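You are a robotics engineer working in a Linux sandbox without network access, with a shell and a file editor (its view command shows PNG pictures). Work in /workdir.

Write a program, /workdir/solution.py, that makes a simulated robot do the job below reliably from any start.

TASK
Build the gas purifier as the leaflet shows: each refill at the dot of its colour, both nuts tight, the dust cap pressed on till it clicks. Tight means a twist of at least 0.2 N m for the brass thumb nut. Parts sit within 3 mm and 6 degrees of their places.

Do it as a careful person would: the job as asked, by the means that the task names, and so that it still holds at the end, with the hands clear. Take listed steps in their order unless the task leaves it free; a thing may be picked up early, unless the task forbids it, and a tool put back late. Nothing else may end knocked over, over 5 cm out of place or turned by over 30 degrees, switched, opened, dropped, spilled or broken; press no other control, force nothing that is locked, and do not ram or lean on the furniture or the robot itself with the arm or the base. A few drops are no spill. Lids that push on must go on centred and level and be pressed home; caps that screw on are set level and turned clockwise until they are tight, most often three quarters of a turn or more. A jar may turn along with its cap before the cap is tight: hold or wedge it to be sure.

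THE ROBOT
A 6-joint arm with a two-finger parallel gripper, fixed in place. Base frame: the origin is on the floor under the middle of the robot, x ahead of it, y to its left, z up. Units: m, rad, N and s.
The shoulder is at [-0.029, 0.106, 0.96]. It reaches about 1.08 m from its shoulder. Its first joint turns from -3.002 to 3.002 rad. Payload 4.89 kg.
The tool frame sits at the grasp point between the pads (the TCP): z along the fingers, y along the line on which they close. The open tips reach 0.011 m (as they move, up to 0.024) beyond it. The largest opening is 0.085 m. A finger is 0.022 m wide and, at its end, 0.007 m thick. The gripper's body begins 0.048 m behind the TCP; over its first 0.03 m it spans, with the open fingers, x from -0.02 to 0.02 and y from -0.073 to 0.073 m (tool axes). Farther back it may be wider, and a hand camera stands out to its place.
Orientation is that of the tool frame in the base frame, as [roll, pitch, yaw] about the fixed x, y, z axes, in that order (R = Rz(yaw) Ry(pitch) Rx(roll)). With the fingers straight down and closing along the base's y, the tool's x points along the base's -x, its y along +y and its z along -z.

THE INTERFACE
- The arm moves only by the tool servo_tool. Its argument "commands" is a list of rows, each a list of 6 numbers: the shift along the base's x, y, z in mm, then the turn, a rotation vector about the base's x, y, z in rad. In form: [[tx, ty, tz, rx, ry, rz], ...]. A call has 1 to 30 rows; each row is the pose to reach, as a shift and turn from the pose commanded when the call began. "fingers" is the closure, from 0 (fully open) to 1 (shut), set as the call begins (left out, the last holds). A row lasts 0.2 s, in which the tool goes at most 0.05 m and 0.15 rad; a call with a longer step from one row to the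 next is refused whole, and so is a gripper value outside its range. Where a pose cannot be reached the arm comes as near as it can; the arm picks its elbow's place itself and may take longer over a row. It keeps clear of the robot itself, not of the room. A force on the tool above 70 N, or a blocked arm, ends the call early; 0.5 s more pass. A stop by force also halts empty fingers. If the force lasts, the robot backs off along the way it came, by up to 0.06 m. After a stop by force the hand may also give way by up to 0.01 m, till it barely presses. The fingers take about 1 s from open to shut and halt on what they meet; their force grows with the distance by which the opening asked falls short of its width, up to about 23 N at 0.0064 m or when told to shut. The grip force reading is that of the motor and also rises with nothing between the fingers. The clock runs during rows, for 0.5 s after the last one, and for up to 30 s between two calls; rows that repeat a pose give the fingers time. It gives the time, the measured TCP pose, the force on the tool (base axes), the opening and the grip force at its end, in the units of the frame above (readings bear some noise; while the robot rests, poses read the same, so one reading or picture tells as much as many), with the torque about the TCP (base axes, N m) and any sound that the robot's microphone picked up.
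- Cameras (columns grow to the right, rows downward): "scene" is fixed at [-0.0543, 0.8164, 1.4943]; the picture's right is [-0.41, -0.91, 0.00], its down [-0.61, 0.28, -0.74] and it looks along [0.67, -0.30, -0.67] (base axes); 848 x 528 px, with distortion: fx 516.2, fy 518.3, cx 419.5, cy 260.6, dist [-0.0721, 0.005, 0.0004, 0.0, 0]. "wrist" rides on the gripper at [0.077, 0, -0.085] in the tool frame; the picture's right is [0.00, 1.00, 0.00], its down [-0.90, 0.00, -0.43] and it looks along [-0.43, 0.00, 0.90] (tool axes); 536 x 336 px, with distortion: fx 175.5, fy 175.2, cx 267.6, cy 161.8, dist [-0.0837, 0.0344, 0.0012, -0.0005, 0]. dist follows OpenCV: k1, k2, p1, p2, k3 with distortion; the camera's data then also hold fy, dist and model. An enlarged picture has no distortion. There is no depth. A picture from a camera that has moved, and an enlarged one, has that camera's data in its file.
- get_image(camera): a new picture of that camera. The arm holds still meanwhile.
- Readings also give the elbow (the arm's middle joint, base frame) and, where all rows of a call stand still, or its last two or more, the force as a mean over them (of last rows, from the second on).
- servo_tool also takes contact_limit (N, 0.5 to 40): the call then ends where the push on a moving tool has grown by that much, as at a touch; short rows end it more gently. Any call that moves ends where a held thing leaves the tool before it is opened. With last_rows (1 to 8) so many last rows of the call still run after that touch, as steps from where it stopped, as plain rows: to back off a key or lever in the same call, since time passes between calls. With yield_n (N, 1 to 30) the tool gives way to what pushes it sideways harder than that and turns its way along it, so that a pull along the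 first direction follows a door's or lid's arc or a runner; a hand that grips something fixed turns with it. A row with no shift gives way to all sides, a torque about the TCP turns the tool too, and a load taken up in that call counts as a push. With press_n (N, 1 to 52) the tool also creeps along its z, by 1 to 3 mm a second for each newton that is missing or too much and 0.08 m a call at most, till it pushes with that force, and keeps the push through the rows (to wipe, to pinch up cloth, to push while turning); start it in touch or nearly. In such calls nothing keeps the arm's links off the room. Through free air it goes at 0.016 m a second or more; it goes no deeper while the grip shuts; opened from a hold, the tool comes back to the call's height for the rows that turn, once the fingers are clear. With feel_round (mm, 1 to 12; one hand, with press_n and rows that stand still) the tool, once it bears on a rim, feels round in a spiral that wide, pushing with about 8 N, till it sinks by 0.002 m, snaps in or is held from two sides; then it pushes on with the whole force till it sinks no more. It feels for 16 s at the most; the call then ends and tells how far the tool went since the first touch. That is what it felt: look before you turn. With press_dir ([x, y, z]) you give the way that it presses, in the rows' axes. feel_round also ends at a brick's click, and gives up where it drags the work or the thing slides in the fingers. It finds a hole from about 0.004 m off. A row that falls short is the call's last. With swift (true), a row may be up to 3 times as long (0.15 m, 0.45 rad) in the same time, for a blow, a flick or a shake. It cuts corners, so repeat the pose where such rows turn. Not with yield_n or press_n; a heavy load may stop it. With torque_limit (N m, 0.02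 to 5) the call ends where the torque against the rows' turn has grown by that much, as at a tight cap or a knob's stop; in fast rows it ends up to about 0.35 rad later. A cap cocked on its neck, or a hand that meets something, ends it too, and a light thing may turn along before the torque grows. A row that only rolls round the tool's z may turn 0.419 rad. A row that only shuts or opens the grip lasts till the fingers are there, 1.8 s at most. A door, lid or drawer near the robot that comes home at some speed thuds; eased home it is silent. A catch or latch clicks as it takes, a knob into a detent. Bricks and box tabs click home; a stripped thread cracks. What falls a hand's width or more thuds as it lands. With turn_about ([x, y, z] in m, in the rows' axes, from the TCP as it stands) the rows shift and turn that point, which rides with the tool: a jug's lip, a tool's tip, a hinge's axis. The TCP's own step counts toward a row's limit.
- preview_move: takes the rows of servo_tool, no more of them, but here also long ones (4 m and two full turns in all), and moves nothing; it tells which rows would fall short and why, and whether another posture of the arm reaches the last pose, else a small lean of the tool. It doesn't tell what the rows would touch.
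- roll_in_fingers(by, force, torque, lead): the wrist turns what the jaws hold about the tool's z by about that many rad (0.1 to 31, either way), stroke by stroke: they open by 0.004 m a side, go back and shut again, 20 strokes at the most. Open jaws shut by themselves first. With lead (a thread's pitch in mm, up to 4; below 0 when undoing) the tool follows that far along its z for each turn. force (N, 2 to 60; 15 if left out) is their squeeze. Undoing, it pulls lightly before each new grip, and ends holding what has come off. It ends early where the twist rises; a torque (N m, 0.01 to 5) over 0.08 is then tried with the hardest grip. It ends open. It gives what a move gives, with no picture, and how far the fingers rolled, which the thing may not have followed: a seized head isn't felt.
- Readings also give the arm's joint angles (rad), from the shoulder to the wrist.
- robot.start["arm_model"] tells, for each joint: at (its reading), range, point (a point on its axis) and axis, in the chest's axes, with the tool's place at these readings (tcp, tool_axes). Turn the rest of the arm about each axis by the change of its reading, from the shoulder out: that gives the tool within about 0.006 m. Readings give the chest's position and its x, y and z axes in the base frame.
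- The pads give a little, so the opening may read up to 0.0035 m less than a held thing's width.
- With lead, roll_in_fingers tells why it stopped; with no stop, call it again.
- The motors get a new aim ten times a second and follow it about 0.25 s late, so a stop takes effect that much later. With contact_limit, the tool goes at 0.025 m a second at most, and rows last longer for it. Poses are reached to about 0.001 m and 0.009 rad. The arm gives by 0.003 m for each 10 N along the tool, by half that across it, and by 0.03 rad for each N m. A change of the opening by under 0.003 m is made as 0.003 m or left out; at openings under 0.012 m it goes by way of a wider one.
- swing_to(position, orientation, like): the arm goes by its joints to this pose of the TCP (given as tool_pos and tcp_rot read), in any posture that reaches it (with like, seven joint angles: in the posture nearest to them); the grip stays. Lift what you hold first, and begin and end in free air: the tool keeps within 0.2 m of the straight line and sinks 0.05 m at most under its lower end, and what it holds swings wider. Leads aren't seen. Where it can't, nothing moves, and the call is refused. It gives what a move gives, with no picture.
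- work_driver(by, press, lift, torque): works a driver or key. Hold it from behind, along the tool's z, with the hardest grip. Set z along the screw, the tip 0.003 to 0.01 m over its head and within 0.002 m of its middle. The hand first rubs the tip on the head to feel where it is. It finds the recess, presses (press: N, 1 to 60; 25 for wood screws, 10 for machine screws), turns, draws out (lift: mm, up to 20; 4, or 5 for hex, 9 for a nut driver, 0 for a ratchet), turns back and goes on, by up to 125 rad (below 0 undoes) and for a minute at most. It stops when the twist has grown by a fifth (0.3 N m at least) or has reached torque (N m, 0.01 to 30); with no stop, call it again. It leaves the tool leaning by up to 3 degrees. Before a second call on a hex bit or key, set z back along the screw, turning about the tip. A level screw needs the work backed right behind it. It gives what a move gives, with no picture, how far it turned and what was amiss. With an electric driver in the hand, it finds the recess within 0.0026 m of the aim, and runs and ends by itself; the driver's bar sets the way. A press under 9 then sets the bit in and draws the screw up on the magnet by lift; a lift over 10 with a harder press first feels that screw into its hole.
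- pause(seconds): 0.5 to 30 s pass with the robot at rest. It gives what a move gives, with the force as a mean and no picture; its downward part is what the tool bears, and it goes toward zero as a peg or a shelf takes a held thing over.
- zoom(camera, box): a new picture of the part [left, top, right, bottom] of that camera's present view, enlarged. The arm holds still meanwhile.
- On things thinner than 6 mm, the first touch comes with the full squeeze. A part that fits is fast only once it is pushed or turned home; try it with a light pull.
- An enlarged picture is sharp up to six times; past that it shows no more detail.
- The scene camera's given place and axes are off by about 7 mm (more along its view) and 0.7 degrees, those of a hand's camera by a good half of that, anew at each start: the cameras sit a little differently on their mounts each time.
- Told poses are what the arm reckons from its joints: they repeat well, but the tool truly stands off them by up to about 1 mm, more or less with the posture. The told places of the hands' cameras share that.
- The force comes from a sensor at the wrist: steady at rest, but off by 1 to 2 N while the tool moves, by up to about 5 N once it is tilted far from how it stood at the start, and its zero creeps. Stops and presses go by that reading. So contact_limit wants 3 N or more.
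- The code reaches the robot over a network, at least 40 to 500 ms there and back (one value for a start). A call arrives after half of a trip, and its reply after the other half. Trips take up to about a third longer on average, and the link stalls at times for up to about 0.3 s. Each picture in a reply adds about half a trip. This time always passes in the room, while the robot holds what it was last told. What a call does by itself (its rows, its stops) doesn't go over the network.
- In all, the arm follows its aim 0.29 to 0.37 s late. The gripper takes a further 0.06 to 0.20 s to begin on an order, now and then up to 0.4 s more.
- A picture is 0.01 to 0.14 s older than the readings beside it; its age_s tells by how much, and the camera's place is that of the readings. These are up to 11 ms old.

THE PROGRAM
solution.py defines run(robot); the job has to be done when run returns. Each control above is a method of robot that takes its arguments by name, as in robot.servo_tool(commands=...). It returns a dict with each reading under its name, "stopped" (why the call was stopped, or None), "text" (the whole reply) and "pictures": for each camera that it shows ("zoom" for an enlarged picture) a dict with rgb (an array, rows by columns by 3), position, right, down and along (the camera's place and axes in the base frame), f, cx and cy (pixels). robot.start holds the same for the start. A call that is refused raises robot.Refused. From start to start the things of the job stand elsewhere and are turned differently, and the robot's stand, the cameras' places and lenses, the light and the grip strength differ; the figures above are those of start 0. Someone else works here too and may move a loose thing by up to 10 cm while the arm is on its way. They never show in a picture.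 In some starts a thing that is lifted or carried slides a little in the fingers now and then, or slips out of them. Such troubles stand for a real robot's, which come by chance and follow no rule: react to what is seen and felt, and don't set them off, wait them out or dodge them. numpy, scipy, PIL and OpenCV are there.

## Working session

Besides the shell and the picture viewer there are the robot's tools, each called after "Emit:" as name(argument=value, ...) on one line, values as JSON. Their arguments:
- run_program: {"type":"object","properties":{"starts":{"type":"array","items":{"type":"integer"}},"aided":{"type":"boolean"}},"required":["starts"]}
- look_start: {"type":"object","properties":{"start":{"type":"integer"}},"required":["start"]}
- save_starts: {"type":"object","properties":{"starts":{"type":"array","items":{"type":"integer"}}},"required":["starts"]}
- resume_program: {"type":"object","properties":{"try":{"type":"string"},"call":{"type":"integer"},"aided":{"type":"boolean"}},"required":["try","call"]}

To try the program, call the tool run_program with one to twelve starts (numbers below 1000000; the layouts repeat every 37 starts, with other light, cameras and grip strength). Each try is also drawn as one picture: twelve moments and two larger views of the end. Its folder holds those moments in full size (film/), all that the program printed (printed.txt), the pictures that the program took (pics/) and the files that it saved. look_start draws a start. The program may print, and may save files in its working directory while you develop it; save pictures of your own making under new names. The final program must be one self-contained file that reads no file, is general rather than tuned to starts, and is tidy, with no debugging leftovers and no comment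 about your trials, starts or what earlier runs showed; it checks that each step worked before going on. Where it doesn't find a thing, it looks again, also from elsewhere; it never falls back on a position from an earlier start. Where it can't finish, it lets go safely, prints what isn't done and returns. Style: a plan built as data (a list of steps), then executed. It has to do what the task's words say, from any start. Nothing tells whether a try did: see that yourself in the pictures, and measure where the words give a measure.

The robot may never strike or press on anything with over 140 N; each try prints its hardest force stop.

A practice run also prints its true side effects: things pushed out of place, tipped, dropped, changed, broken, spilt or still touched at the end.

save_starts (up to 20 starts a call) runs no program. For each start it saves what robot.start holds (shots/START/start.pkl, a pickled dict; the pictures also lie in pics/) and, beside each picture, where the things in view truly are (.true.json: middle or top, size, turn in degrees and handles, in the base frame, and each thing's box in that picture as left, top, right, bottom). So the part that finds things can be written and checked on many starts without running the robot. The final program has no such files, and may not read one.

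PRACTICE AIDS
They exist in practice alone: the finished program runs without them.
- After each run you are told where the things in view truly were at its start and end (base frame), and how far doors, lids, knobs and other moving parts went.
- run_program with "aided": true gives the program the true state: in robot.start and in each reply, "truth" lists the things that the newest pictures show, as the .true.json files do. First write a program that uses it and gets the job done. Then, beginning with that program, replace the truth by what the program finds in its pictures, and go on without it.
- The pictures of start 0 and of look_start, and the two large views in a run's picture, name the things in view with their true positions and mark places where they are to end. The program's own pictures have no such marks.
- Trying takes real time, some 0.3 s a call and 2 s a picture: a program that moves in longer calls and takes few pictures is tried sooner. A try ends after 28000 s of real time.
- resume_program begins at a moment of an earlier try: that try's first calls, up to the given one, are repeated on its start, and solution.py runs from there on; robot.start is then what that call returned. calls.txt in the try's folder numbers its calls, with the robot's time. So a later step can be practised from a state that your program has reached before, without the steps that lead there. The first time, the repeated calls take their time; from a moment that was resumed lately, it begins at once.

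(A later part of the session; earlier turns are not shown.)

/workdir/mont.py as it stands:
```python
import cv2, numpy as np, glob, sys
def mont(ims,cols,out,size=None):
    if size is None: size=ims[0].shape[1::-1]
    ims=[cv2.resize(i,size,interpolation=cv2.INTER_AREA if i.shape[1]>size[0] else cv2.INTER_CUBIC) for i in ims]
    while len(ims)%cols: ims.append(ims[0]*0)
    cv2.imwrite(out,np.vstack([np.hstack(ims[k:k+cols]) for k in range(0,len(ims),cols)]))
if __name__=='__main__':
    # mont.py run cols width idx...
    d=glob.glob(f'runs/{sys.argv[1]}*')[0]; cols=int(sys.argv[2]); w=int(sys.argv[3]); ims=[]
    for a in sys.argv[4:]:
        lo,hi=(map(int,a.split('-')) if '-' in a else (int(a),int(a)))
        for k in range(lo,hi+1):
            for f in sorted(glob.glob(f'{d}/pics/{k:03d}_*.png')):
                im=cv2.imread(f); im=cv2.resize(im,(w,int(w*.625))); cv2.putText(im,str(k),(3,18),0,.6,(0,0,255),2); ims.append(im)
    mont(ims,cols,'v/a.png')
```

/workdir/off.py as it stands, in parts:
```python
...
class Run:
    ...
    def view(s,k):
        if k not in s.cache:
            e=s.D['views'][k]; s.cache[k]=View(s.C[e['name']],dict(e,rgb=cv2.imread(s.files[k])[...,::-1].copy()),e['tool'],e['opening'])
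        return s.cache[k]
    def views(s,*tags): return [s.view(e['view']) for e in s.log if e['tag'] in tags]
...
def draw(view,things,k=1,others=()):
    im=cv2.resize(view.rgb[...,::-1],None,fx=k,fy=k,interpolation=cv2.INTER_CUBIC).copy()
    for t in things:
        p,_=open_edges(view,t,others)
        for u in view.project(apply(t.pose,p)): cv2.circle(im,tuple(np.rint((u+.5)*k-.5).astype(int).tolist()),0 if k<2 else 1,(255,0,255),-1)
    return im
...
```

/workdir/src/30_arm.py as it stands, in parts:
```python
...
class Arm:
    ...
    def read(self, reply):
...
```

```bash
cd /workdir && cat src/70_handler.py src/75_builder.py src/80_plan.py
```

```text
# ---------------------------------------------------------------------------------------------
# Taking parts up and setting them down
# ---------------------------------------------------------------------------------------------

class Handler(Scout):
    """Takes loose parts up, keeps track of them in the fingers, and sets them down."""

    def __init__(self, robot):
        super().__init__(robot)
        self.first_grip = None

    def touch_down(self, tool, force=4, pace=2.5 * MM):
        """Moves toward the pose till something resists; returns how far short of it the hand has stayed."""
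        stopped = self.arm.move(tool, shift=pace, contact_limit=force)
        if stopped and "left the tool" in stopped:
            raise Trouble(stopped)
        return norm((tool - self.arm.tool)[:3, 3]) if stopped else 0.0

    def back_off(self, distance=45 * MM):
        self.arm.move(self.arm.tool @ frame(-distance * Z), shift=15 * MM)

    def hover(self, part, grip):
        """Brings the open fingers before the part, and makes sure of it in a last picture."""
        kind, opening, tool = part.kind, open_width(part.kind), part.pose @ grip
        depth = min(fingertip(opening) - apply(inverse(tool), part.corners)[:, 2].min(), 30 * MM)
        self.travel(tool @ frame(-(depth + 20 * MM) * Z), opening)
        view, seen = self.wrist.shoot(padded(part.corners, 10 * MM)), Thing(kind, part.pose)
        swivel = 0 if kind.round and abs(part.pose[2, 2]) > 0.99 else 0.03
        freedom = Freedom(seen, (3 * MM, 3 * MM, 0.5 * MM, 0, 0, swivel), seen.middle)
        share = fit([view], [seen], [freedom], 3 * MM, [thing for thing in self.bench.things if thing is not part])
        log("hover", share, rate(seen, [view]), (seen.middle - part.middle) / MM, view=view, things=[seen])
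        if share < 0.3 or rate(seen, [view]) < 0.2:
            raise Trouble(f"the {kind.name} is not where it was seen")
        part.pose = seen.pose
        self.go(part.pose @ grip @ frame(-(depth + 3 * MM) * Z), rest=0)

    def pick(self, part, carry):
        part.pose = carry.taken
        self.hover(part, carry.grip)
        extra = 6 * MM * (part.kind is RING)
        short = self.touch_down(part.pose @ carry.grip @ frame(extra * Z), 5, 4 * MM)
        log("down", short / MM)
        if short:
            self.arm.move(shifted(self.arm.tool, 1.5 * MM * Z))
        if short > 3.5 * MM + extra:
            raise Trouble(f"the fingers met something on their way to the {part.kind.name}")
        if part.kind is RING:
            return self.lift_ring(part)
        self.arm.set_fingers(0)
        log("grip", self.arm.opening / MM, self.arm.reply["grasp_force"], self.arm.force)
        if abs(self.arm.opening - part.kind.hold.width * MM) > 2 * MM:
            raise Trouble(f"the fingers did not close on the {part.kind.name}")
        self.take_hold(part)
        self.go(shifted(self.arm.tool, 20 * MM * Z), shift=8 * MM, rest=0)

    def take_hold(self, part):
        """Notes the grip; the shutting pads have set the part square between them."""
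        local = Thing(part.kind, inverse(self.arm.tool) @ part.pose)
        axis = local.pose[:3, :3] @ part.kind.axis
        local.pose = turned(local.pose, swing(axis, unit(axis * [1, 0, 1])), local.middle)
        self.load, self.grip = part, inverse(shifted(local.pose, -local.middle * Y))
        self.first_grip = self.grip

    def grip_lightly(self, opening):
        """Shuts the fingers till they barely squeeze, trying this opening first; returns the one that did it."""
        slack = False
        for _ in range(7):
            self.arm.set_fingers(opening + 5 * MM)
            self.arm.run_rows([self.arm.tool] * 2, opening)
            force = self.arm.squeeze()
            log("light", opening / MM, self.arm.opening / MM, force)
            if 0.35 < force < (3.2 if slack else 1.8):
                return opening
            slack = force < 1
            opening += 0.6 * FINGER_STEP * (-1 if slack else 1)
        raise Trouble("the fingers find no light grip on the seal ring")

    def lift_ring(self, ring):
        """Takes a ring up in a grip so light that it stays round, and sees that it has come along."""
        self.arm.set_fingers(35 * MM)
        log("firm", self.arm.opening / MM, self.arm.reply["grasp_force"])
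        opening, low = self.arm.opening - 0.5 * MM if self.arm.opening > 37 * MM else 39 * MM, self.arm.tool
        for _ in range(4):
            opening = self.grip_lightly(opening)
            self.take_hold(ring)
            depth = self.load_depth()
            self.arm.move(shifted(low, 12 * MM * Z), shift=2 * MM)
            seen = self.measure_load()
            log("lift", depth / MM, self.load_depth() / MM, self.arm.reply["grasp_force"])
            if seen and self.load_depth() > depth / 2:
                return
            self.arm.move(shifted(low, np.clip(depth - self.load_depth(), 0, 12 * MM) * Z), shift=3 * MM, contact_limit=4)
            self.arm.set_fingers(open_width(RING))
            self.load = None
            self.touch_down(low)
        raise Trouble("the seal ring does not come up")

    def load_depth(self):
        """How far the fingertips reach past the middle of the held part."""
        return fingertip(self.arm.opening) - apply(inverse(self.grip), self.load.kind.middle)[2]

    def holding(self):
        return bool(self.load) and self.arm.opening > (self.load.kind.hold.width - 4) * MM

    def measure_load(self):
        """Finds how the part sits in the fingers, where it may have slid or swung; tells whether it is seen."""
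        if not self.holding():
            raise Trouble(f"the {self.load.kind.name} has slipped out")
        kind, tool = self.load.kind, self.arm.tool
        taken, axes = Thing(kind, tool @ inverse(self.first_grip)), tool[:3, :3]
        view = self.wrist.shoot(padded(np.r_[taken.corners, taken.corners - 10 * MM * Z], 5 * MM))
        pads = apply(tool, (fingertip(self.arm.opening) - 5 * MM) * Z)

        def attempt(slide, angle):
            part = Thing(kind, shifted(turned(taken.pose, turn(angle * axes[:, 1]), pads), -slide * Z))
            shifts = (0.7 * MM, 0.7 * MM, 2 * MM) if slide else (1.5 * MM, 0.7 * MM, 0.5 * MM)
            turns = (0.03, 0.08, 0) if kind is RING else (0.005, 0.04 if angle else 0.01, 0.005)
            share = fit([view], [part], [Freedom(part, shifts + turns, pads, axes, axes)], 2 * MM)
            return share - 0.03 * bool(slide) - 3 * slide - 0.4 * abs(angle), part.pose

        tries = [attempt(slide * MM, 0) for slide in range(0, 16, 3)]
        if max(share for share, _ in tries) < 0.45:
            tries += [attempt(slide * MM, angle * DEG) for slide in (0, 4, 8) for angle in (5, -5, 10, -10, 17, -17)]
        share, pose = max(tries, key=lambda pair: pair[0])
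        log("load", share, np.array([t[0] for t in tries[:6]]), (Thing(kind, pose).middle - taken.middle) @ axes / MM, turn_vector(pose[:3, :3] @ taken.pose[:3, :3].T) @ axes / DEG, self.arm.opening / MM, view=view, things=[Thing(kind, pose)])
        if kind is RING:        # it swings freely between the pads, and levels itself on its seat
            pose = shifted(taken.pose, apply(pose, kind.middle) - taken.middle)
        if share > 0.25:
            self.grip = inverse(pose) @ tool
        return share > 0.25

    def let_go(self):
        part, self.load = self.load, None
        part.pose = self.arm.tool @ inverse(self.grip)
        self.arm.set_fingers(open_width(part.kind))
        self.back_off()
        self.bench.put_first(part)
        return part

    def set_down(self, place):
        """Leaves the held part in that pose, lowering it till it touches."""
        self.travel(shifted(place, 30 * MM * Z) @ self.grip)
        self.measure_load()
        self.go(shifted(place, 12 * MM * Z) @ self.grip, shift=10 * MM)
        short = self.touch_down(shifted(place, -6 * MM * Z) @ self.grip, 3)
        log("set", short / MM)
        self.let_go()

    def empty_hand(self):
        """Sets a part that is still held down on a bare spot, and takes the hand clear; tells whether one has fallen."""
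        part = self.load
        if self.holding():
            self.arm.move(shifted(self.arm.tool, 40 * MM * Z), shift=10 * MM)
            obstacles = self.bench.obstacles(part)
            for tilt in 0, 90:
                place, _ = self.bench.easiest(part, self.bench.free_places(part, tilt), self.grip, obstacles)
                if place is not None:
                    self.set_down(place)
                    return False
            self.touch_down(shifted(self.arm.tool, (self.bench.top - self.arm.tool[2, 3]) * Z), 3, 5 * MM)
            self.let_go()
            return True
        self.load = None
        self.arm.set_fingers(min(self.arm.opening + 2 * PLAY, FULL_OPENING))
        self.back_off()
        return part is not None


# ---------------------------------------------------------------------------------------------
# Building the parts in
# ---------------------------------------------------------------------------------------------

ATTEMPTS = 7
SEATED = 2.5                # mm that a part may stand over its seat
TWIST = 0.28                # N m on each nut


@dataclass(frozen=True)
class Step:
    """A part, its seat on the base in mm, and the way in which it goes on."""
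    title: str
    kind: Kind
    seat: tuple
    entry: float            # the height at which it first meets what it goes on
    action: object


class Builder(Handler):
    """Carries out the steps. Heights are those of a part's underside over the bench top, in mm."""

    def __init__(self, robot):
        super().__init__(robot)
        self.seat = None        # the held part's pose on the base

    def carry_out(self, step):
        doubts = 0
        for _ in range(ATTEMPTS):
            try:
                self.fetch(step, doubts)
                self.bring(step)
                return step.action(self, step)
            except (Trouble, self.robot.Refused) as trouble:
                print(f"{step.title}: {trouble}")
                log("TROUBLE", trouble)
                doubts = max(doubts + 1, 2 * self.empty_hand())
        raise Trouble(f"{ATTEMPTS} attempts have failed")

    def seats(self, step):
        return spins(step.kind, self.base.pose @ frame(np.array(step.seat) * MM))

    def blindness(self, tool):
        """The cost of a hand whose camera stands away from the base's dots."""
        return 1.5 * (1 + tool[:3, 0] @ self.base.pose[:3, 1])

    def fetch(self, step, doubts):
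        """Takes a part up in a grip with which it can go on; one that lies badly is first stood on a bare spot."""
        for _ in range(4):
            part, doubts = self.locate(step.kind, doubts), 0
            carry = self.bench.best_carry(part, top_grips(part.kind), self.seats(step), self.blindness)
            log("carry", carry and (carry.cost, round(np.arcsin(carry.grip[0, 2]) / DEG), round(bearing((inverse(self.base.pose) @ carry.left @ carry.grip)[:3, 0]) / DEG)))
            if carry:
                self.seat = inverse(self.base.pose) @ carry.left
                return self.pick(part, carry)
            carry = self.bench.way_round(part)
            log("stage", carry and (carry.cost, round(np.arcsin(carry.grip[0, 2]) / DEG), [round(np.arccos(-(p @ carry.grip)[2, 2]) / DEG) for p in (carry.taken, carry.left)], carry.left[2, 2], np.round(carry.left[:3, 3] / MM)))
            if not carry:
                break
            self.pick(part, carry)
            self.set_down(carry.left)
        self.bench.put_last(part)
        raise Trouble(f"there is no room to grip the {part.kind.name}")

    def hand_at(self, height):
        """The tool's pose with the held part over its seat."""
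        return self.base.pose @ shifted(self.seat, (height * MM - self.seat[2, 3]) * Z) @ self.grip

    def height(self):
        return (inverse(self.base.pose) @ self.arm.tool @ inverse(self.grip))[2, 3] / MM

    def bring(self, step):
        """Carries the part high over its seat, and turns the hand as the base now needs it."""
        high = max(CARRY_HEIGHT / MM, step.entry + 30)
        self.travel(shifted(self.hand_at(high), -40 * MM * self.base.pose[:3, 1]))
        self.follow_base()
        if not self.measure_load() and step.kind is RING:
            self.arm.set_fingers(0)
            raise Trouble("the seal ring has slipped out")
        grip = self.first_grip if step.kind is RING else self.grip
        seat, _ = self.bench.easiest(self.load, self.seats(step), grip @ frame(-6 * MM * (step.kind is RING) * Z), self.bench.obstacles(self.load), liking=self.blindness)
        if seat is None:
            raise Trouble("there is no room for the hand at the seat")
        self.seat = inverse(self.base.pose) @ seat
        self.travel(self.hand_at(high))

    def line_up(self, height):
        """Holds the part at that height and right over its seat, by a close look at both."""
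        self.go(self.hand_at(height + 8), shift=25 * MM)
        self.measure_load()
        self.see_base()
        self.go(self.hand_at(height), shift=4 * MM)
        log("lined", (inverse(self.base.pose @ frame(self.seat[:3, 3])) @ self.arm.tool @ inverse(self.grip))[:3, 3] / MM)

    def lower(self, height):
        """Lowers the part toward that height till it bears on something; returns how far over it it has stayed."""
        self.touch_down(shifted(self.arm.tool, (height - 4 - self.height()) * MM * Z))
        log("lower", (inverse(self.base.pose @ frame(self.seat[:3, 3])) @ self.arm.tool @ inverse(self.grip))[:3, 3] / MM, self.arm.force, self.arm.torque)
        return self.height() - height

    def insert(self, step, height):
        """Lowers the part onto what it goes on, down to that height; where it meets a rim, it feels for the hole."""
        for _ in range(3):
            self.line_up(step.entry + 3)
            if self.lower(height) < SEATED:
                return
            self.arm.press(8, feel_round=2.5)
            log("feel", self.arm.reply["text"].split("chest axes")[1][50:])
            if self.lower(height) < SEATED:
                return
        if self.height() > step.entry - 4:
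            raise Trouble(f"the {step.kind.name} does not go on")

    def leave(self):
        """Lets the part go on its seat."""
        part = self.let_go()
        part.pose, part.built_in = self.base.pose @ self.seat, True
        return part

    def feel_top(self, part, tool):
        """How far the part stands over its seat, as the fingertips feel its top from that pose."""
        self.go(shifted(tool, 20 * MM * Z), opening=part.kind.hold.gap * MM, rest=3)
        self.touch_down(shifted(tool, -6 * MM * Z), 4, 4 * MM)
        log("top", (self.arm.tool[2, 3] - tool[2, 3]) / MM, self.arm.force)
        return (self.arm.tool[2, 3] - tool[2, 3]) / MM

    def tamp(self, part, force=8):
        """Feels whether the part sits on its seat, and pushes it down where it stands proud."""
        kind, here = part.kind, self.arm.tool
        gap = kind.hold.gap * MM
        tool = frame(apply(part.pose, kind.hold.top * MM * Z) - fingertip(gap) * here[:3, 2], here[:3, :3])
        tool = shifted(tool, min(11 * MM, kind.hold.width * MM / 2) * np.tan(angle_between(-Z, here[:3, 2])) * Z)
        proud = self.feel_top(part, tool)
        for circling in 1, 2:
            if proud > SEATED:
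                self.arm.press(force, 10, circling * MM)
                proud = self.feel_top(part, tool)
        self.go(shifted(tool, 30 * MM * Z))
        if abs(proud) > SEATED + 1:
            part.pose, part.built_in = shifted(part.pose, max(proud, 0) * MM / 2 * Z), False
            raise Trouble(f"the top of the {kind.name} is {proud:+.0f} mm off")

    def lay_on(self, step):
        self.insert(step, step.seat[2])
        self.tamp(self.leave())

    def press_on(self, step):
        """Presses the cap on till it clicks."""
        clicks = self.arm.clicks
        self.insert(step, step.entry - 2)
        for force, options in (14, {}), (19, {}), (19, {"feel_round": 2}):
            if self.arm.clicks == clicks:
                self.arm.press(force, **options)
                log("press", self.height(), self.arm.force)
        if self.arm.clicks == clicks and self.height() > step.entry - 4:
            raise Trouble("the dust cap does not go on")
        part = self.leave()
        if self.arm.clicks == clicks:
            self.tamp(part, 26)

    def slip_on(self, step):
        """Slips a ring over the spigot, where it bears a firm grip, and on round the boss."""
        self.line_up(SPIGOT_TOP + 3)
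        self.lower(SPIGOT_TOP - 6)
        self.arm.set_fingers(33 * MM)
        log("round", self.arm.opening / MM)
        for circling in 1, 2, 2:
            if not self.holding():
                break
            self.line_up(BOSS_TOP + 3)
            lowest = PLATE + max(self.load_depth() / MM, 2.5) + 2
            if self.lower(lowest) > 1 and self.height() > BOSS_TOP - 5:
                self.arm.press(3, 10, circling * MM)
                self.lower(lowest)
            if self.height() < BOSS_TOP - 4:
                break
        self.tamp(self.leave())

    def screw_on(self, step):
        """Sets a nut on its stud and turns it till it is tight."""
        self.line_up(step.entry + 3)
        self.lower(step.seat[2])
        for _ in range(6):
            self.arm.read(self.robot.roll_in_fingers(by=31, lead=1.0, torque=TWIST))
            log("roll", self.height(), self.arm.reply["stopped"], self.arm.reply["text"].split("chest axes")[1][50:], self.arm.torque)
            if "twist" in self.arm.reply["text"]:
                break
        self.tamp(self.leave())

    def withdraw(self):
        """Leaves the hand empty and well clear of everything."""
        if self.load:
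            self.empty_hand()
        self.arm.move(shifted(self.arm.tool, 0.08 * Z))


# ---------------------------------------------------------------------------------------------
# The plan
# ---------------------------------------------------------------------------------------------

STATIONS = tuple(zip(("blue", "green", "black"), COLUMNS, REFILLS))
PLAN = [
    Step("dust cap on the port", CAP, (*PORT, 31), 42, Builder.press_on),
    *(Step(f"seal ring at the {colour} dot", RING, (x, ROW, 26.5), BOSS_TOP, Builder.slip_on)
      for colour, x, _ in STATIONS),
    *(Step(f"frit at the {colour} dot", FRIT, (x, ROW, 40.5), SPIGOT_TOP, Builder.lay_on)
      for colour, x, _ in STATIONS),
    *(Step(f"{refill.name} at its dot", refill, (x, ROW, 49.5), SPIGOT_TOP, Builder.lay_on)
      for _, x, refill in STATIONS),
    *(Step(f"sleeve at the {colour} dot", SLEEVE, (x, ROW, 31.5), 122, Builder.lay_on)
      for colour, x, _ in STATIONS),
    *(Step(f"sleeve head at the {colour} dot", HEAD, (x, ROW, 127), 134, Builder.lay_on)
      for colour, x, _ in STATIONS),
    Step("clamp bar over the studs", BAR, (0, ROW, 147), STUD_TOP, Builder.lay_on),
    *(Step(f"thumb nut at the {colour} end", NUT, (x, ROW, 159), STUD_TOP, Builder.screw_on)
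      for colour, x in (("blue", -108), ("black", 108))),
]
```

```bash
cd /workdir && cat src/dev_x.py src/dev_log.py src/dev_ckpt.py src/dev_run.py dev.sh build.sh lg.sh; cat seq.py show.py
```

```text
from dataclasses import replace
OUT=Kind("seal ring",RING.solids,Hold(39.5,2.5,0.7,0,5,31),either_end=True)
def snap(B,tag,pts,*a):
    log(tag,B.arm.opening/MM,B.arm.reply['grasp_force'],*a,view=B.wrist.shoot(padded(pts,.012)))
def measure(B,tag):
    A=B.arm; T=Thing(RING,A.tool@inverse(B.first_grip)); t0=T.pose; ax=A.tool[:3,:3]; v=B.wrist.shoot(padded(T.corners,.008))
    pads=apply(A.tool,fingertip(A.opening)*Z)
    sh=fit([v],[T],[Freedom(T,(.0015,.0015,.0015,.1,.06,0),pads,ax,ax)],.0025)
    log(tag,A.opening/MM,A.reply['grasp_force'],sh,(T.middle-Thing(RING,t0).middle)@ax/MM,turn_vector(T.pose[:3,:3]@t0[:3,:3].T)@ax/DEG,view=v,things=[T])
    B.grip=inverse(T.pose)@A.tool; return sh
def cock(B,ring):
    A=B.arm; T=Thing(OUT,ring.pose); g=top_grip(OUT); obst=B.bench.obstacles(ring)
    pose,_=B.bench.easiest(T,spins(OUT,T.pose),g,obst); ring.pose=pose
    B.travel(shifted(pose@g,.03*Z),.05); v=B.wrist.shoot(padded(ring.corners,.01)); sh=fit([v],[ring],[Freedom(ring,(.003,.003,.0005,0,0,0),ring.middle)],.003)
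    home=ring.pose.copy(); tool=home@g; x,y=tool[:3,0],tool[:3,1]; c=apply(home,.0025*Z)
    low=shifted(tool,-.004*Z); B.touch_down(low,5,.006); A.set_fingers(.036); o=A.opening
    r=turn(10*DEG*x); r=r if (r@y)[2]>0 else r.T
    t1=turned(A.tool,r,c-.017*y); way=[shifted(t1,-.001*y),shifted(t1,-.0065*y)]
    s=A.move(*way,shift=.003); snap(B,'cock',ring.corners,o/MM,s and s[17:50]); A.set_fingers(.05); B.go(shifted(A.tool,.03*Z))
def grab(B,ring):
    A=B.arm; ax=ring.pose[:3,2]*np.sign(ring.pose[2,2]); tilt=np.arccos(ax[2]); log('state',tilt/DEG)
    g=top_grip(RING); up=bearing(-ax); mid=ring.middle; true=frame(mid-.0025*ax,swing(Z,ax))
    poses=[frame(mid-.0025*Z+(.0147*(np.cos(tilt)-1))*heading(up),turn((up-np.pi/2+d*DEG)*Z)) for d in ((0,15,-15) if tilt>.05 else range(0,360,20))]
    grips=[g,frame(g[:3,3],g[:3,:3]@turn(np.pi*Z))]; obst=B.bench.obstacles(ring)
    (pose,cost),g=min(((B.bench.easiest(ring,[p],h,obst),h,k) for h in grips for k,p in enumerate(poses)),key=lambda p:p[0][1]+p[2]*(tilt>.05))[:2]
    if pose is None: raise Trouble('no grip')
    tool=shifted(pose@g,.0147*np.tan(tilt)*Z); B.travel(shifted(tool,.025*Z),open_width(RING))
    short=B.touch_down(shifted(tool,-.011*Z),3,.003); low=A.tool
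    A.set_fingers(0); snap(B,'shut',ring.corners,11-short/MM,A.force)
    B.load=ring; B.grip=B.first_grip=inverse(true)@A.tool
    s=A.move(shifted(low,.02*Z),shift=.004); measure(B,'up')
    if A.opening<.004: raise Trouble('lost')
    B.first_grip=B.grip; return g
def wall(B,step,variant):
    A=B.arm; ring=B.locate(RING,0)
    for k in range(3):
        if abs(ring.pose[2,2])>.99 and ring.middle[2]>B.bench.top+.014: cock(B,ring); ring=B.locate(RING,0)
    g=grab(B,ring)
    if variant!='A':
        level=frame(g[:3,3]-.0038*Z,g[:3,:3]); obst=B.bench.obstacles(ring)
        place,_=B.bench.easiest(ring,B.bench.free_places(ring),shifted(level,.001*Z),obst); tool=place@level
        B.travel(shifted(tool,.03*Z)); short=B.touch_down(shifted(tool,-.004*Z),9,.003); B.grip=B.first_grip=level; log('flat',4-short/MM,A.force,A.opening/MM); measure(B,'levelled')
        if variant=='B2':
            B.let_go(); ring=B.locate(RING,0); g=grab(B,ring)
        else:
            B.go(shifted(A.tool,.02*Z),shift=.005); measure(B,'up'); B.first_grip=B.grip
    return ring
def feel(B,tool):
    A=B.arm; A.move(shifted(tool,.02*Z),opening=.031,rest=3); A.move(shifted(tool,-.006*Z),shift=.004,contact_limit=4); d=(A.tool-tool)[2,3]/MM; log('top',d); return d
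def release(B,step,ring):
    A=B.arm; pts=lambda: apply(A.tool@inverse(B.grip),RING.corners)
    def at(yaw,h):
        axes=B.base.pose[:3,:3]@axes_from(heading(yaw),-Z); m=axes@apply(inverse(B.grip),RING.middle)
        p=apply(B.base.pose,np.array([*step.seat[:2],h])*MM); return frame(p-m*[1,1,0]+fingertip(.01)*Z,axes)
    obst=B.bench.obstacles(ring)
    yaw=min(np.arange(0,360,10)*DEG,key=lambda y:B.bench.strain(at(y,62),.021,obst,.13)+B.blindness(at(y,62)))
    B.travel(shifted(at(yaw,190),-.04*B.base.pose[:3,1])); B.follow_base(); B.travel(at(yaw,190))
    B.go(at(yaw,75),shift=.025); measure(B,'close'); B.see_base(); B.go(at(yaw,62.5),shift=.003); snap(B,'over',pts(),yaw/DEG)
    B.seat=frame(np.array(step.seat)*MM); seat=apply(B.base.pose@B.seat,RING.corners)
    part=B.leave(); snap(B,'left',np.r_[seat,seat+.012*Z])
    T=Thing(OUT,part.pose); g=top_grip(OUT); here=A.tool
    pose,_=B.bench.easiest(T,spins(OUT,T.pose),g,B.bench.obstacles(part),liking=lambda t:angle_between(t[:3,0],here[:3,0]))
    tool=frame(apply(part.pose,.005*Z)+fingertip(.031)*Z,(pose@g)[:3,:3]); B.go(shifted(tool,.06*Z))
    d=feel(B,tool)
    for c in 1,2,3:
        if d>2.5: A.press(8,10,c*MM); d=feel(B,tool)
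    A.move(shifted(tool,.04*Z),opening=.06); snap(B,'end',np.r_[seat,seat+.012*Z])
def run(robot):
    import traceback
    B=ROBOT[0]=Builder(Counted(robot,robot.start))
    try:
        B.survey()
        for k in range(3):
            log('RING',k)
            try:
                release(B,PLAN[1+k],wall(B,PLAN[1+k],['A','B1','B2'][k]))
            except Trouble as e:
                log('TROUBLE',e); B.bench.loose(RING)[0].built_in=True; B.load=None; B.arm.set_fingers(.02); B.back_off()
    except Exception as e:
        traceback.print_exc(); log('ERROR',repr(e))
    dump(B.robot)


import pickle, time
LOG=[]; TRUTH={}; SHOW=True; ROBOT=[None]; VIEWS=[]
_shoot=Camera.crop
def _logged(self,*a):
    v=_shoot(self,*a); v.index=len(VIEWS)
    VIEWS.append(dict(name=self.name,tool=v.tool,opening=self.arm.opening,position=v.told[:3,3],right=v.told[:3,0],down=v.told[:3,1],along=v.told[:3,2],f=v.f,cx=v.centre[0],cy=v.centre[1]))
    return v
Camera.crop=_logged
LOGF=[None]
def log(tag,*a,view=None,things=(),only=True):
    if not only: return
    def f(x):
        if isinstance(x,np.ndarray): return '['+' '.join('%.2f'%y for y in x.ravel())+']'
        return '%.2f'%x if isinstance(x,(float,np.floating)) else str(x).replace('\n',' | ')
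    if LOGF[0] is None: LOGF[0]=open('log.txt','w')
    t=ROBOT[0].arm.reply['t'] if ROBOT[0] else 0
    LOGF[0].write('%6.1f %s%s %s\n'%(t,tag,'' if view is None else '#%d'%view.index,' '.join(map(f,a)))); LOGF[0].flush()
    if view is not None: LOG.append(dict(tag=tag,view=view.index,cam=view.camera.pose,things=[(t.kind.name,t.pose) for t in things],all=[(t.kind.name,t.pose) for t in ROBOT[0].bench.things] if ROBOT[0] and ROBOT[0].bench else []))
def dump(robot):
    pickle.dump(dict(log=LOG,views=VIEWS,truth=TRUTH,start=robot.start,white=ROBOT[0].wrist.white),open('log.pkl','wb'))


import base64, zlib, copy, io
CALLS=[0]
class Counted:
    def __init__(s,robot,start): s._r=robot; s.start=start; s.Refused=robot.Refused
    def __getattr__(s,n):
        f=getattr(s._r,n)
        def g(**k):
            r=f(**k); CALLS[0]+=1; return r
        return g
KINDS={k.name:k for k in [*[v for v in list(globals().values()) if isinstance(v,Kind)],*REFILLS]}
class P(pickle.Pickler):
    def persistent_id(s,o): return ('kind',o.name) if isinstance(o,Kind) else None
class U(pickle.Unpickler):
    def persistent_load(s,p): return KINDS[p[1]]
def pack(B,extra):
    st=dict(B.robot.start); st['pictures']={k:dict(v,rgb=v['rgb'].shape) for k,v in st['pictures'].items()}; st.pop('truth',None)
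    b=B.bench; ids={id(t):i for i,t in enumerate(b.things)}
    D=dict(start=st,cam=B.wrist.pose,white=B.wrist.white,top=b.top,things=[(t.kind,dict((k,v) for k,v in t.__dict__.items() if k!='kind')) for t in b.things],base=ids[id(B.base)],
           maps=[m.astype(np.float32) for m in (b.clutter,b.boards,b.bare)],reply={k:v for k,v in B.arm.reply.items() if k not in('pictures','truth')},calls=CALLS[0],extra=extra)
    f=io.BytesIO(); P(f).dump(D); return zlib.compress(f.getvalue())
def checkpoint(B,k):
    open('ck%02d_call%d.bin'%(k,CALLS[0]),'wb').write(pack(B,k))
def restore(robot,blob):
    D=U(io.BytesIO(zlib.decompress(base64.b64decode(blob)))).load(); st=D['start']
    for v in st['pictures'].values(): v['rgb']=np.full(v['rgb'],128,np.uint8)
    B=Builder(Counted(robot,st)); B.wrist.pose,B.wrist.white=D['cam'],D['white']; B.arm.read(D['reply']); CALLS[0]=D['calls']
    b=B.bench=Bench(B.arm.linkage,D['top']); b.clutter,b.boards,b.bare=[m.astype(float) for m in D['maps']]
    for kind,d in D['things']:
        t=Thing(kind,d['pose']); t.__dict__.update(d); b.things.append(t)
    B.base=b.things[D['base']]
    return B,D['extra']
STATE=None; ONLY=None

def run(robot):
    import traceback
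    first=0
    if STATE: B,first=restore(robot,STATE)
    else: B=Builder(Counted(robot,robot.start))
    ROBOT[0]=B
    try:
        if not STATE: B.survey()
        for k,step in enumerate(PLAN):
            if k<first or (ONLY and k not in ONLY): continue
            log('STEP',k,step.title,'call',CALLS[0]); checkpoint(B,k)
            B.carry_out(step)
        checkpoint(B,k+1); log('DONE'); print('all done')
    except Exception as e:
        traceback.print_exc(); log('ERROR',repr(e))
    try: B.withdraw()
    except Exception as e: log('ERROR',repr(e))
    dump(B.robot)
#!/bin/bash
# dev.sh [RUNDIR STEP|-] [ONLY python expr] [runfile]
cd /workdir; : > /tmp/dev_state.py
if [ -n "$1" ] && [ "$1" != "-" ]; then f=$(ls runs/$1/ck$(printf %02d $2)_*); echo "STATE='$(base64 -w0 $f)'" >> /tmp/dev_state.py; echo $f; fi
[ -n "$3" ] && echo "ONLY=$3" >> /tmp/dev_state.py
./build.sh src/dev_log.py src/dev_ckpt.py /tmp/dev_state.py ${4:-src/dev_run.py}
#!/bin/bash
cd /workdir; cat src/[1-8]*.py "$@" > solution.py; python3 -c "import ast;ast.parse(open('solution.py').read())"
#!/bin/bash
# lg.sh RUNPATTERN [egrep pattern]
for d in /workdir/runs/$1; do echo "== $(basename $d)"; grep -v -E " (near|far|round|calview)#" $d/log.txt | grep -E "${2:-.}" | sed 's/np.float64//g' | cut -c1-${3:-230}; done
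# seq.py RUN lo hi [cols] : all logged views in order, with overlays
exec(open('/workdir/off.py').read())
ims=[]; a=sys.argv[1:]; cols=4
while a:
    R=Run(a[0]); lo,hi=int(a[1]),int(a[2]); a=a[3:]; last={}
    for e in R.log:
        if lo<=e['view']<=hi and (e['things'] or e['view'] not in last): last[e['view']]=e
    for k,e in sorted(last.items()):
        v=R.view(k); im=cv2.resize(draw(v,[Thing(kind_of(n),p) for n,p in e['things']]),(480,300),interpolation=cv2.INTER_AREA); cv2.putText(im,'%d %s#%d'%(R.n,e['tag'],k),(3,18),0,.6,(0,0,255),2); ims.append(im)
mont(ims,cols,'v/a.png')
# show.py RUNPATTERN tag[,tag] [from] [to] [cols] : overlays of logged fits
exec(open('/workdir/off.py').read())
ims=[]; tags=sys.argv[2].split(','); lo=int(sys.argv[3]) if len(sys.argv)>3 else 0; hi=int(sys.argv[4]) if len(sys.argv)>4 else 9999; cols=int(sys.argv[5]) if len(sys.argv)>5 else 4
for d in sorted(glob.glob('/workdir/runs/'+sys.argv[1])):
    R=Run(d)
    for e in R.log:
        if e['tag'] in tags and lo<=e['view']<=hi:
            v=R.view(e['view']); T=[Thing(kind_of(n),p) for n,p in e['things']]
            im=draw(v,T,1); im=cv2.resize(im,(1920//cols,1200//cols),interpolation=cv2.INTER_AREA) if im.shape[1]!=1920//cols else im
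            cv2.putText(im,'%d %s#%d'%(R.n,e['tag'],e['view']),(3,18),0,.6,(0,0,255),2); ims.append(im)
mont(ims,cols,'/workdir/v/a.png'); print(len(ims))
```

View /workdir/v/a.png

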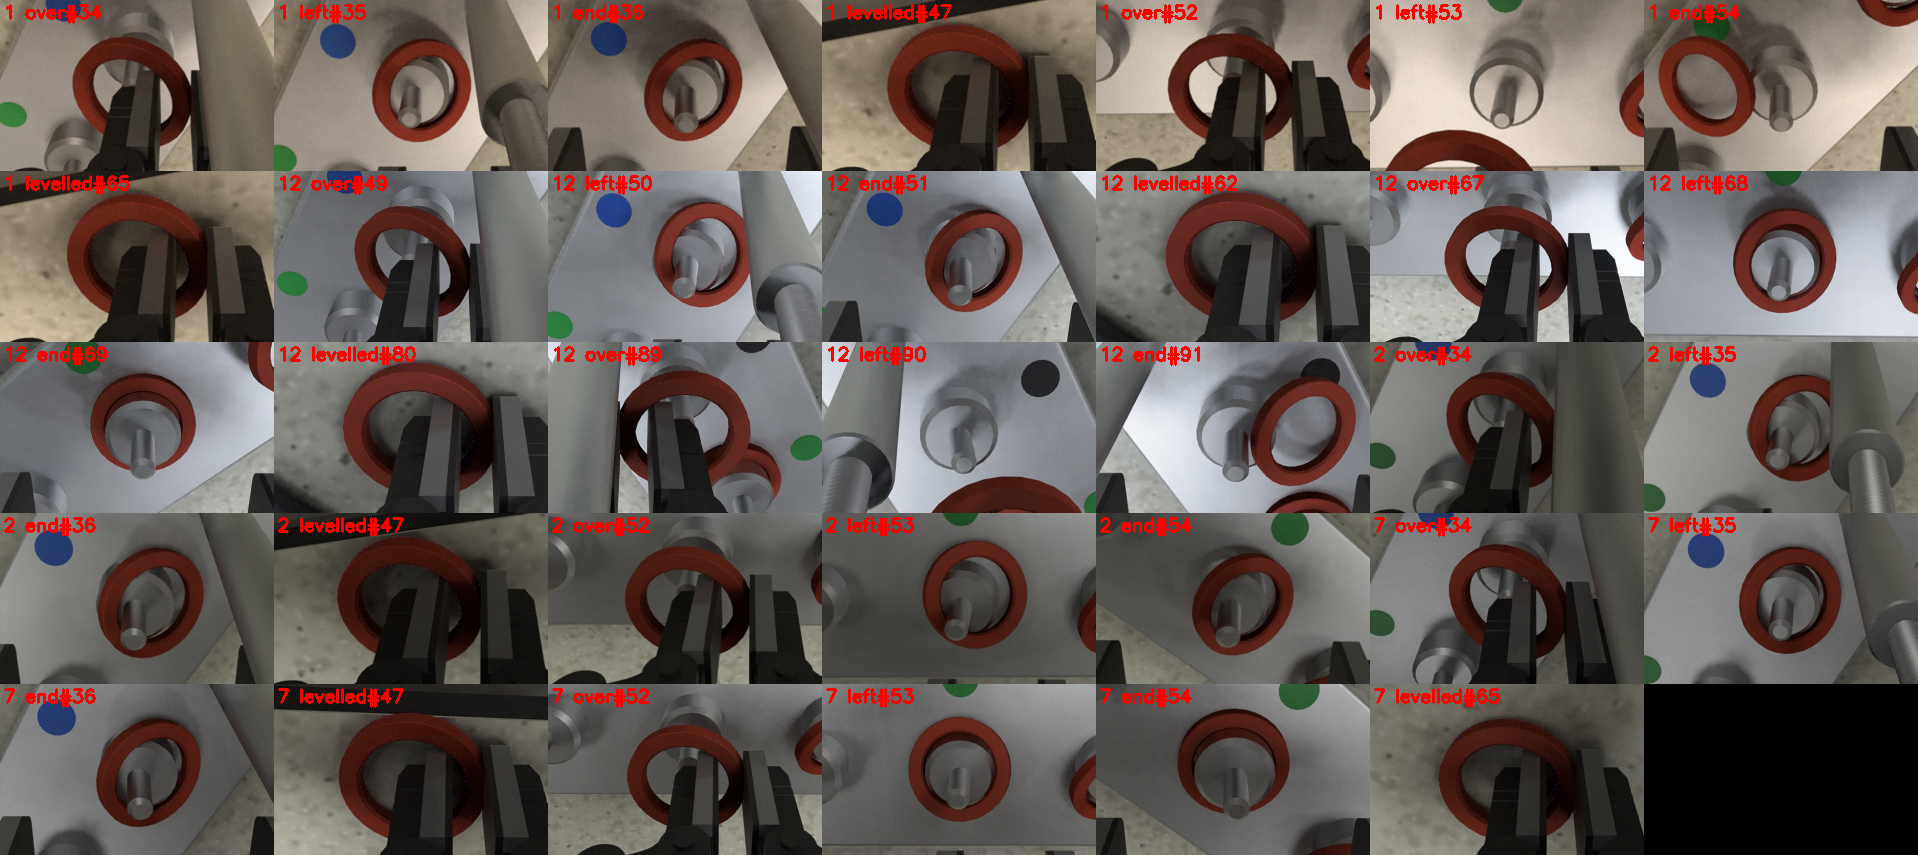

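```bash
cd /workdir && ls runs | tail -12 && ./lg.sh '037_*' 'RING|state|shut|up#|flat|levelled|close|over|top|TROUBLE|ERROR' 170 | head -120
```

```text
035_start1
035_start2
035_start4
035_start7
036_start1
036_start2
036_start4
036_start7
037_start1
037_start12
037_start2
037_start7
== 037_start1
  54.8 RING 0
 111.9 state 23.80
 122.4 shut#29 10.80 22.10 6.50 [-0.10 -0.90 0.90]
 124.5 up#30 10.80 22.10 0.63 [-0.30 0.31 0.74] [1.87 3.96 0.00]
 134.8 close#32 10.80 21.80 0.62 [0.28 0.05 0.11] [0.30 1.27 -0.00]
 137.2 over#34 10.80 21.50 210.00
 145.5 top 0.99
 146.7 RING 1
 171.0 state 24.47
 179.3 shut#45 10.10 21.90 7.28 [-0.20 -0.60 0.90]
 181.5 up#46 10.10 21.90 0.79 [0.26 -0.71 0.49] [0.97 -0.01 0.00]
 188.6 flat 4.00 [-1.80 2.10 5.20] 9.10
 188.6 levelled#47 9.10 21.60 0.82 [-0.58 -0.94 0.54] [-3.32 -0.24 -0.00]
 190.6 up#48 9.10 22.00 0.74 [-0.60 -0.94 0.01] [-3.71 -1.65 -0.00]
 200.1 close#50 9.10 21.60 0.76 [0.28 0.24 -0.53] [-1.66 1.19 -0.00]
 202.6 over#52 9.10 21.90 270.00
 211.9 top 4.54
 218.3 top 4.14
 225.2 top -5.86
 226.4 RING 2
 250.6 state 24.42
 258.9 shut#63 10.10 21.80 6.46 [-0.30 -0.40 1.00]
 261.1 up#64 10.10 21.60 0.75 [-0.09 -0.74 -0.05] [0.02 1.15 0.00]
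 268.1 flat -2.80 [-0.70 -0.70 0.30] 9.70
 268.1 levelled#65 9.70 22.00 0.83 [-0.24 -0.61 0.24] [-5.91 -1.37 -0.00]
 412.0 TROUBLE no loose seal ring is to be seen
 412.0 ERROR IndexError('list index out of range')
== 037_start12
  63.9 RING 0
 119.4 state 12.24
 129.2 shut#44 10.80 36.30 1.72 [-0.70 -2.60 0.40]
 131.3 up#45 10.80 35.40 0.65 [-0.61 1.02 1.25] [-4.45 0.96 0.00]
 140.2 close#47 10.80 35.60 0.70 [-0.11 0.19 0.32] [-0.43 0.07 0.00]
 142.6 over#49 10.80 36.20 210.00
 150.4 top 1.70
 151.5 RING 1
 175.4 state 23.28
 183.4 shut#60 11.20 36.20 6.49 [0.00 -0.60 0.40]
 185.4 up#61 11.20 36.10 0.77 [-0.26 1.32 0.45] [0.94 1.43 0.00]
 196.0 flat 1.00 [-1.30 -0.10 0.60] 10.40
 196.0 levelled#62 10.40 36.50 0.82 [-0.38 1.35 -0.21] [-3.58 -0.67 -0.00]
 197.9 up#63 10.40 36.30 0.83 [-0.53 1.28 -0.06] [-3.52 -0.90 0.00]
 207.4 close#65 10.40 35.60 0.71 [0.18 -0.01 -0.27] [-1.23 1.62 -0.00]
 209.8 over#67 10.40 35.80 270.00
 218.5 top 10.44
 225.1 top -0.76
 226.2 RING 2
 250.8 state 20.31
 258.8 shut#78 10.40 35.70 6.20 [0.10 -0.90 0.20]
 260.8 up#79 10.40 36.00 0.77 [-0.10 1.18 0.92] [0.17 0.70 -0.00]
 269.3 flat 4.00 [1.40 2.70 7.10] 9.60
 269.3 levelled#80 9.60 35.90 0.84 [-0.27 1.36 -0.27] [-2.77 -1.19 0.00]
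 278.6 state 0.00
 286.8 shut#84 9.60 35.90 3.41 [0.00 0.10 0.60]
 288.8 up#85 9.60 35.70 0.85 [0.36 2.37 0.06] [-0.56 -1.85 0.00]
 299.7 close#87 9.60 36.00 0.79 [-0.26 -0.05 0.32] [0.51 -0.31 0.00]
 302.1 over#89 9.60 36.00 330.00
 309.6 top 7.74
 316.4 top -5.16
== 037_start2
  53.1 RING 0
 109.8 state 23.68
 120.7 shut#29 10.80 40.90 6.00 [0.30 0.40 0.30]
 122.8 up#30 10.80 40.80 0.79 [0.02 -1.37 -0.16] [1.13 2.26 -0.00]
 134.2 close#32 10.80 40.70 0.67 [-0.36 -0.23 0.48] [-0.51 -2.07 -0.00]
 136.7 over#34 10.80 40.80 210.00
 144.9 top 2.75
 151.6 top 2.35
 152.8 RING 1
 179.1 state 16.79
 187.1 shut#45 10.80 41.20 2.77 [1.00 -0.70 1.40]
 189.4 up#46 10.80 41.20 0.75 [0.55 -0.80 -1.23] [-2.01 1.80 -0.00]
 196.1 flat -3.00 [0.90 -0.20 0.20] 10.30
 196.1 levelled#47 10.30 40.80 0.81 [-0.30 -1.14 0.03] [-4.72 0.01 -0.00]
 198.2 up#48 10.30 40.50 0.79 [-0.34 -1.19 0.01] [-4.60 -0.39 0.00]
 205.7 close#50 10.30 40.90 0.80 [0.08 0.02 -0.17] [-0.20 -0.01 -0.00]
 208.2 over#52 10.30 41.00 270.00
 217.5 top 2.26
 218.7 RING 2
 245.5 state 24.52
 253.5 shut#63 0.00 32.90 6.71 [0.70 -0.30 0.60]
 255.9 up#64 0.00 32.60 0.15 [-0.05 0.32 -0.50] [2.24 0.30 0.00]
 255.9 TROUBLE lost
== 037_start7
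  56.4 RING 0
 114.3 state 23.84
 125.5 shut#29 10.40 28.80 7.07 [0.20 -0.60 0.80]
 127.8 up#30 10.40 28.80 0.74 [-0.47 0.04 -0.23] [1.65 1.96 -0.00]
 140.1 close#32 10.40 28.20 0.73 [-0.12 0.12 0.24] [0.63 -1.53 0.00]
 142.9 over#34 10.40 28.90 210.00
 151.3 top 9.19
 158.1 top 0.29
 159.3 RING 1
 188.2 state 21.38
 196.7 shut#45 10.40 28.90 6.79 [0.10 -0.40 0.40]
 199.0 up#46 10.40 28.40 0.72 [-1.11 1.01 0.26] [0.05 2.48 0.00]
 206.1 flat 4.00 [-1.80 1.00 4.60] 9.70
 206.1 levelled#47 9.70 28.50 0.54 [-0.63 0.54 -0.07] [0.81 -2.87 0.00]
 208.3 up#48 9.70 28.60 0.52 [-0.87 0.45 0.19] [1.00 -3.14 0.00]
 216.4 close#50 9.70 29.10 0.54 [-0.26 -0.12 0.19] [-0.72 -1.59 -0.00]
 219.3 over#52 9.70 28.80 270.00
 228.6 top 8.97
 235.6 top -1.93
 236.8 RING 2
 263.1 state 24.17
 271.5 shut#63 9.90 28.90 7.04 [0.20 -0.20 0.60]
 273.9 up#64 9.90 28.50 0.72 [-0.77 0.15 0.09] [-0.15 0.79 -0.00]
 281.0 flat 4.00 [-2.10 0.00 3.10] 9.20
 281.0 levelled#65 9.20 28.80 0.54 [-0.61 0.49 -0.27] [0.54 -2.83 -0.00]
 433.6 TROUBLE no loose seal ring is to be seen
 433.6 ERROR IndexError('list index out of range')
```

```bash
cd /workdir && cat off.py && python3 - <<'E'
exec(open('/workdir/off.py').read())
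ims=[]
for run,ks in (('037_start1',(52,53,65,66,67,68)),('037_start7',(65,66,67)),('037_start12',(89,90,91))):
    R=Run(run)
    for k in ks:
        v=R.view(k); im=cv2.resize(draw(v,[]),(480,300),interpolation=cv2.INTER_AREA); cv2.putText(im,'%d #%d op %.1f'%(R.n,k,R.views[k]['opening']*1e3 if hasattr(R,'views') else 0),(3,18),0,.6,(0,0,255),2); ims.append(im)
mont(ims,4,'v/a.png')
E
ls runs/037_start1 runs/037_start1/film; sed -n 1,200p runs/037_start1/calls.txt | tail -60
```

```text
import glob,pickle,sys,time,json
for f in sorted(glob.glob('/workdir/src/[1-8]*.py')): exec(compile(open(f).read(),f,'exec'))
from mont import mont
log=lambda *a,**k:None
class FakeRobot:
    def __init__(s,start): s.start=start
class Run:
    def __init__(s,d):
        d=glob.glob(f'/workdir/runs/{d}')[0] if not d.startswith('/') else d
        s.d=d; s.n=int(d.split('start')[1]); s.D=D=pickle.load(open(d+'/log.pkl','rb')); s.arm=Arm(FakeRobot(D['start']))
        s.C={k:Camera(s.arm,k) for k in ('wrist','scene')}; s.W=s.C['wrist']; s.files=sorted(glob.glob(d+'/pics/*_zoom.png'),key=lambda f:int(f.split('/')[-1].split('_')[0])); s.log=D['log']; s.cache={}; s.files=s.files[len(s.files)-len(D['views']):]
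        for e in s.log:
            if e['tag']=='cal': s.W.pose=e['cam']; s.base=Thing(BASE,e['things'][0][1])
        first=[e for e in s.log if e['tag']=='first']
        if first: s.W.balance(s.view(first[0]['view']).rgb)
        if 'white' in D: s.W.white=D['white']
    def view(s,k):
        if k not in s.cache:
            e=s.D['views'][k]; s.cache[k]=View(s.C[e['name']],dict(e,rgb=cv2.imread(s.files[k])[...,::-1].copy()),e['tool'],e['opening'])
        return s.cache[k]
    def views(s,*tags): return [s.view(e['view']) for e in s.log if e['tag'] in tags]
    @property
    def truth(s):
        J=json.load(open(glob.glob(f'/workdir/shots/{s.n%37}/**/*scene.true.json',recursive=True)[0])); return J if isinstance(J,list) else J['things']
    @property
    def zone(s):
        c=s.base.middle; c[2]=s.base.pose[2,3]; out=unit((c-s.arm.linkage.root)*[1,1,0]); return frame(c,axes_from(np.cross(out,Z),Z))
def kind_of(name): return next(k for k in globals().values() if isinstance(k,Kind) and k.name==name) if 'refill' not in name else next(k for k in REFILLS if k.name==name)
def draw(view,things,k=1,others=()):
    im=cv2.resize(view.rgb[...,::-1],None,fx=k,fy=k,interpolation=cv2.INTER_CUBIC).copy()
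    for t in things:
        p,_=open_edges(view,t,others)
        for u in view.project(apply(t.pose,p)): cv2.circle(im,tuple(np.rint((u+.5)*k-.5).astype(int).tolist()),0 if k<2 else 1,(255,0,255),-1)
    return im
class Old(Run):
    def __init__(s,d):
        s.d=d; s.n=int(d.split('start')[1]); D=pickle.load(open(d+'/log.pkl','rb')); s.arm=Arm(FakeRobot(pickle.load(open(f'shots/{s.n}/start.pkl','rb'))))
        s.C={k:Camera(s.arm,k) for k in ('wrist','scene')}; s.W=s.C['wrist']; s.files=sorted(glob.glob(d+'/pics/*_zoom.png')); s.cache={}
        s.D=dict(views=D['log']); s.log=[dict(tag={'survey':'near'}.get(e['tag'],e['tag']),view=k) for k,e in enumerate(D['log'])]
        s.W.pose,_,bp=pickle.load(open('v/cal.pkl','rb'))[d.replace('/workdir/','')]; s.base=Thing(BASE,shifted(bp,-.001*Z)); s.W.balance(*[v.rgb for v in s.views('near')])
OLD=sorted(glob.glob('runs/00[78]_*'),key=lambda d:int(d.split('start')[1]))
def runs(*pats):
    for p in pats:
        for d in (OLD if p=='old' else sorted(glob.glob('/workdir/runs/'+p))):
            R=Old(d) if '/007_' in d or '/008_' in d else Run(d)
            R.W.balance(*[v.rgb for v in R.views('near','far')]); yield R
def patch(view,things,size=.12,px=240,others=()):
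    c=view.project(things[0].middle); k=px/(size*view.scale(things[0].middle)); A=np.array([[k,0,px/2-k*c[0]],[0,k,px/2-k*c[1]]])
    im=cv2.warpAffine(view.rgb[...,::-1],A,(px,px),flags=cv2.INTER_CUBIC)
    for t in things:
        p,_=open_edges(view,t,others)
        for u in view.project(apply(t.pose,p)): cv2.circle(im,tuple(np.rint((u-c)*k+px/2).astype(int).tolist()),0,(255,0,255),-1)
    return im
def load_ck(run,k):
    import base64
    g=globals(); 
    if 'restore' not in g:
        g.setdefault('log',lambda *a,**k:None); exec(open('/workdir/src/dev_ckpt.py').read(),g)
    f=glob.glob(f'/workdir/runs/{run}/ck{k:02d}_*')[0]
    class R0: Refused=Exception
    return restore(R0(),base64.b64encode(open(f,'rb').read()))[0]
runs/037_start1:
calls.txt
film
film.png
log.pkl
log.txt
pics
printed.txt
solution.py

runs/037_start1/film:
00_0s.png
01_20s.png
02_39s.png
03_87s.png
04_110s.png
05_131s.png
06_156s.png
07_185s.png
08_221s.png
09_275s.png
10_343s.png
11_412s.png
141 231.7 s zoom
142 233.5 s servo_tool
143 233.6 s zoom
144 236.2 s servo_tool
145 236.3 s zoom
146 238.8 s servo_tool
147 240.2 s servo_tool
148 241.9 s servo_tool
149 242.0 s zoom
150 243.2 s servo_tool
151 244.4 s servo_tool
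152 246.6 s servo_tool
153 246.7 s zoom
154 248.6 s servo_tool
155 248.7 s zoom
156 250.6 s servo_tool
157 250.6 s zoom
158 254.2 s servo_tool
159 257.5 s servo_tool
160 258.9 s servo_tool
161 259.0 s zoom
162 261.1 s servo_tool
163 261.2 s zoom
164 265.0 s servo_tool
165 268.1 s servo_tool
166 268.2 s zoom
167 269.7 s servo_tool
168 271.3 s servo_tool
169 273.5 s servo_tool
170 273.6 s zoom
171 275.5 s servo_tool
172 275.6 s zoom
173 277.4 s servo_tool
174 277.5 s zoom
175 278.8 s servo_tool
176 278.9 s zoom
177 280.8 s servo_tool
178 280.9 s zoom
179 282.8 s servo_tool
180 282.9 s zoom
181 285.6 s servo_tool
182 286.8 s servo_tool
183 286.9 s zoom
184 288.9 s servo_tool
185 289.0 s zoom
186 291.1 s servo_tool
187 291.2 s zoom
188 293.2 s servo_tool
189 293.3 s zoom
190 295.4 s servo_tool
191 295.5 s zoom
192 297.1 s servo_tool
193 297.2 s zoom
194 298.9 s servo_tool
195 298.9 s zoom
196 300.6 s servo_tool
197 300.7 s zoom
198 302.3 s servo_tool
199 302.4 s zoom
200 304.1 s servo_toolTraceback (most recent call last):
  File "<stdin>", line 6, in <module>
TypeError: 'method' object is not subscriptable
```

```bash
cd /workdir && python3 - <<'E'
exec(open('/workdir/off.py').read())
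ims=[]
for run,ks in (('037_start1',(52,53,65,66,67,68)),('037_start7',(65,66,67)),('037_start12',(89,90,91))):
    R=Run(run)
    for k in ks:
        v=R.view(k); im=cv2.resize(draw(v,[]),(480,300),interpolation=cv2.INTER_AREA); cv2.putText(im,'%d #%d op %.1f'%(R.n,k,R.D['views'][k]['opening']*1e3),(3,18),0,.6,(0,0,255),2); ims.append(im)
mont(ims,4,'v/a.png')
E
```

```text
(no output)
```

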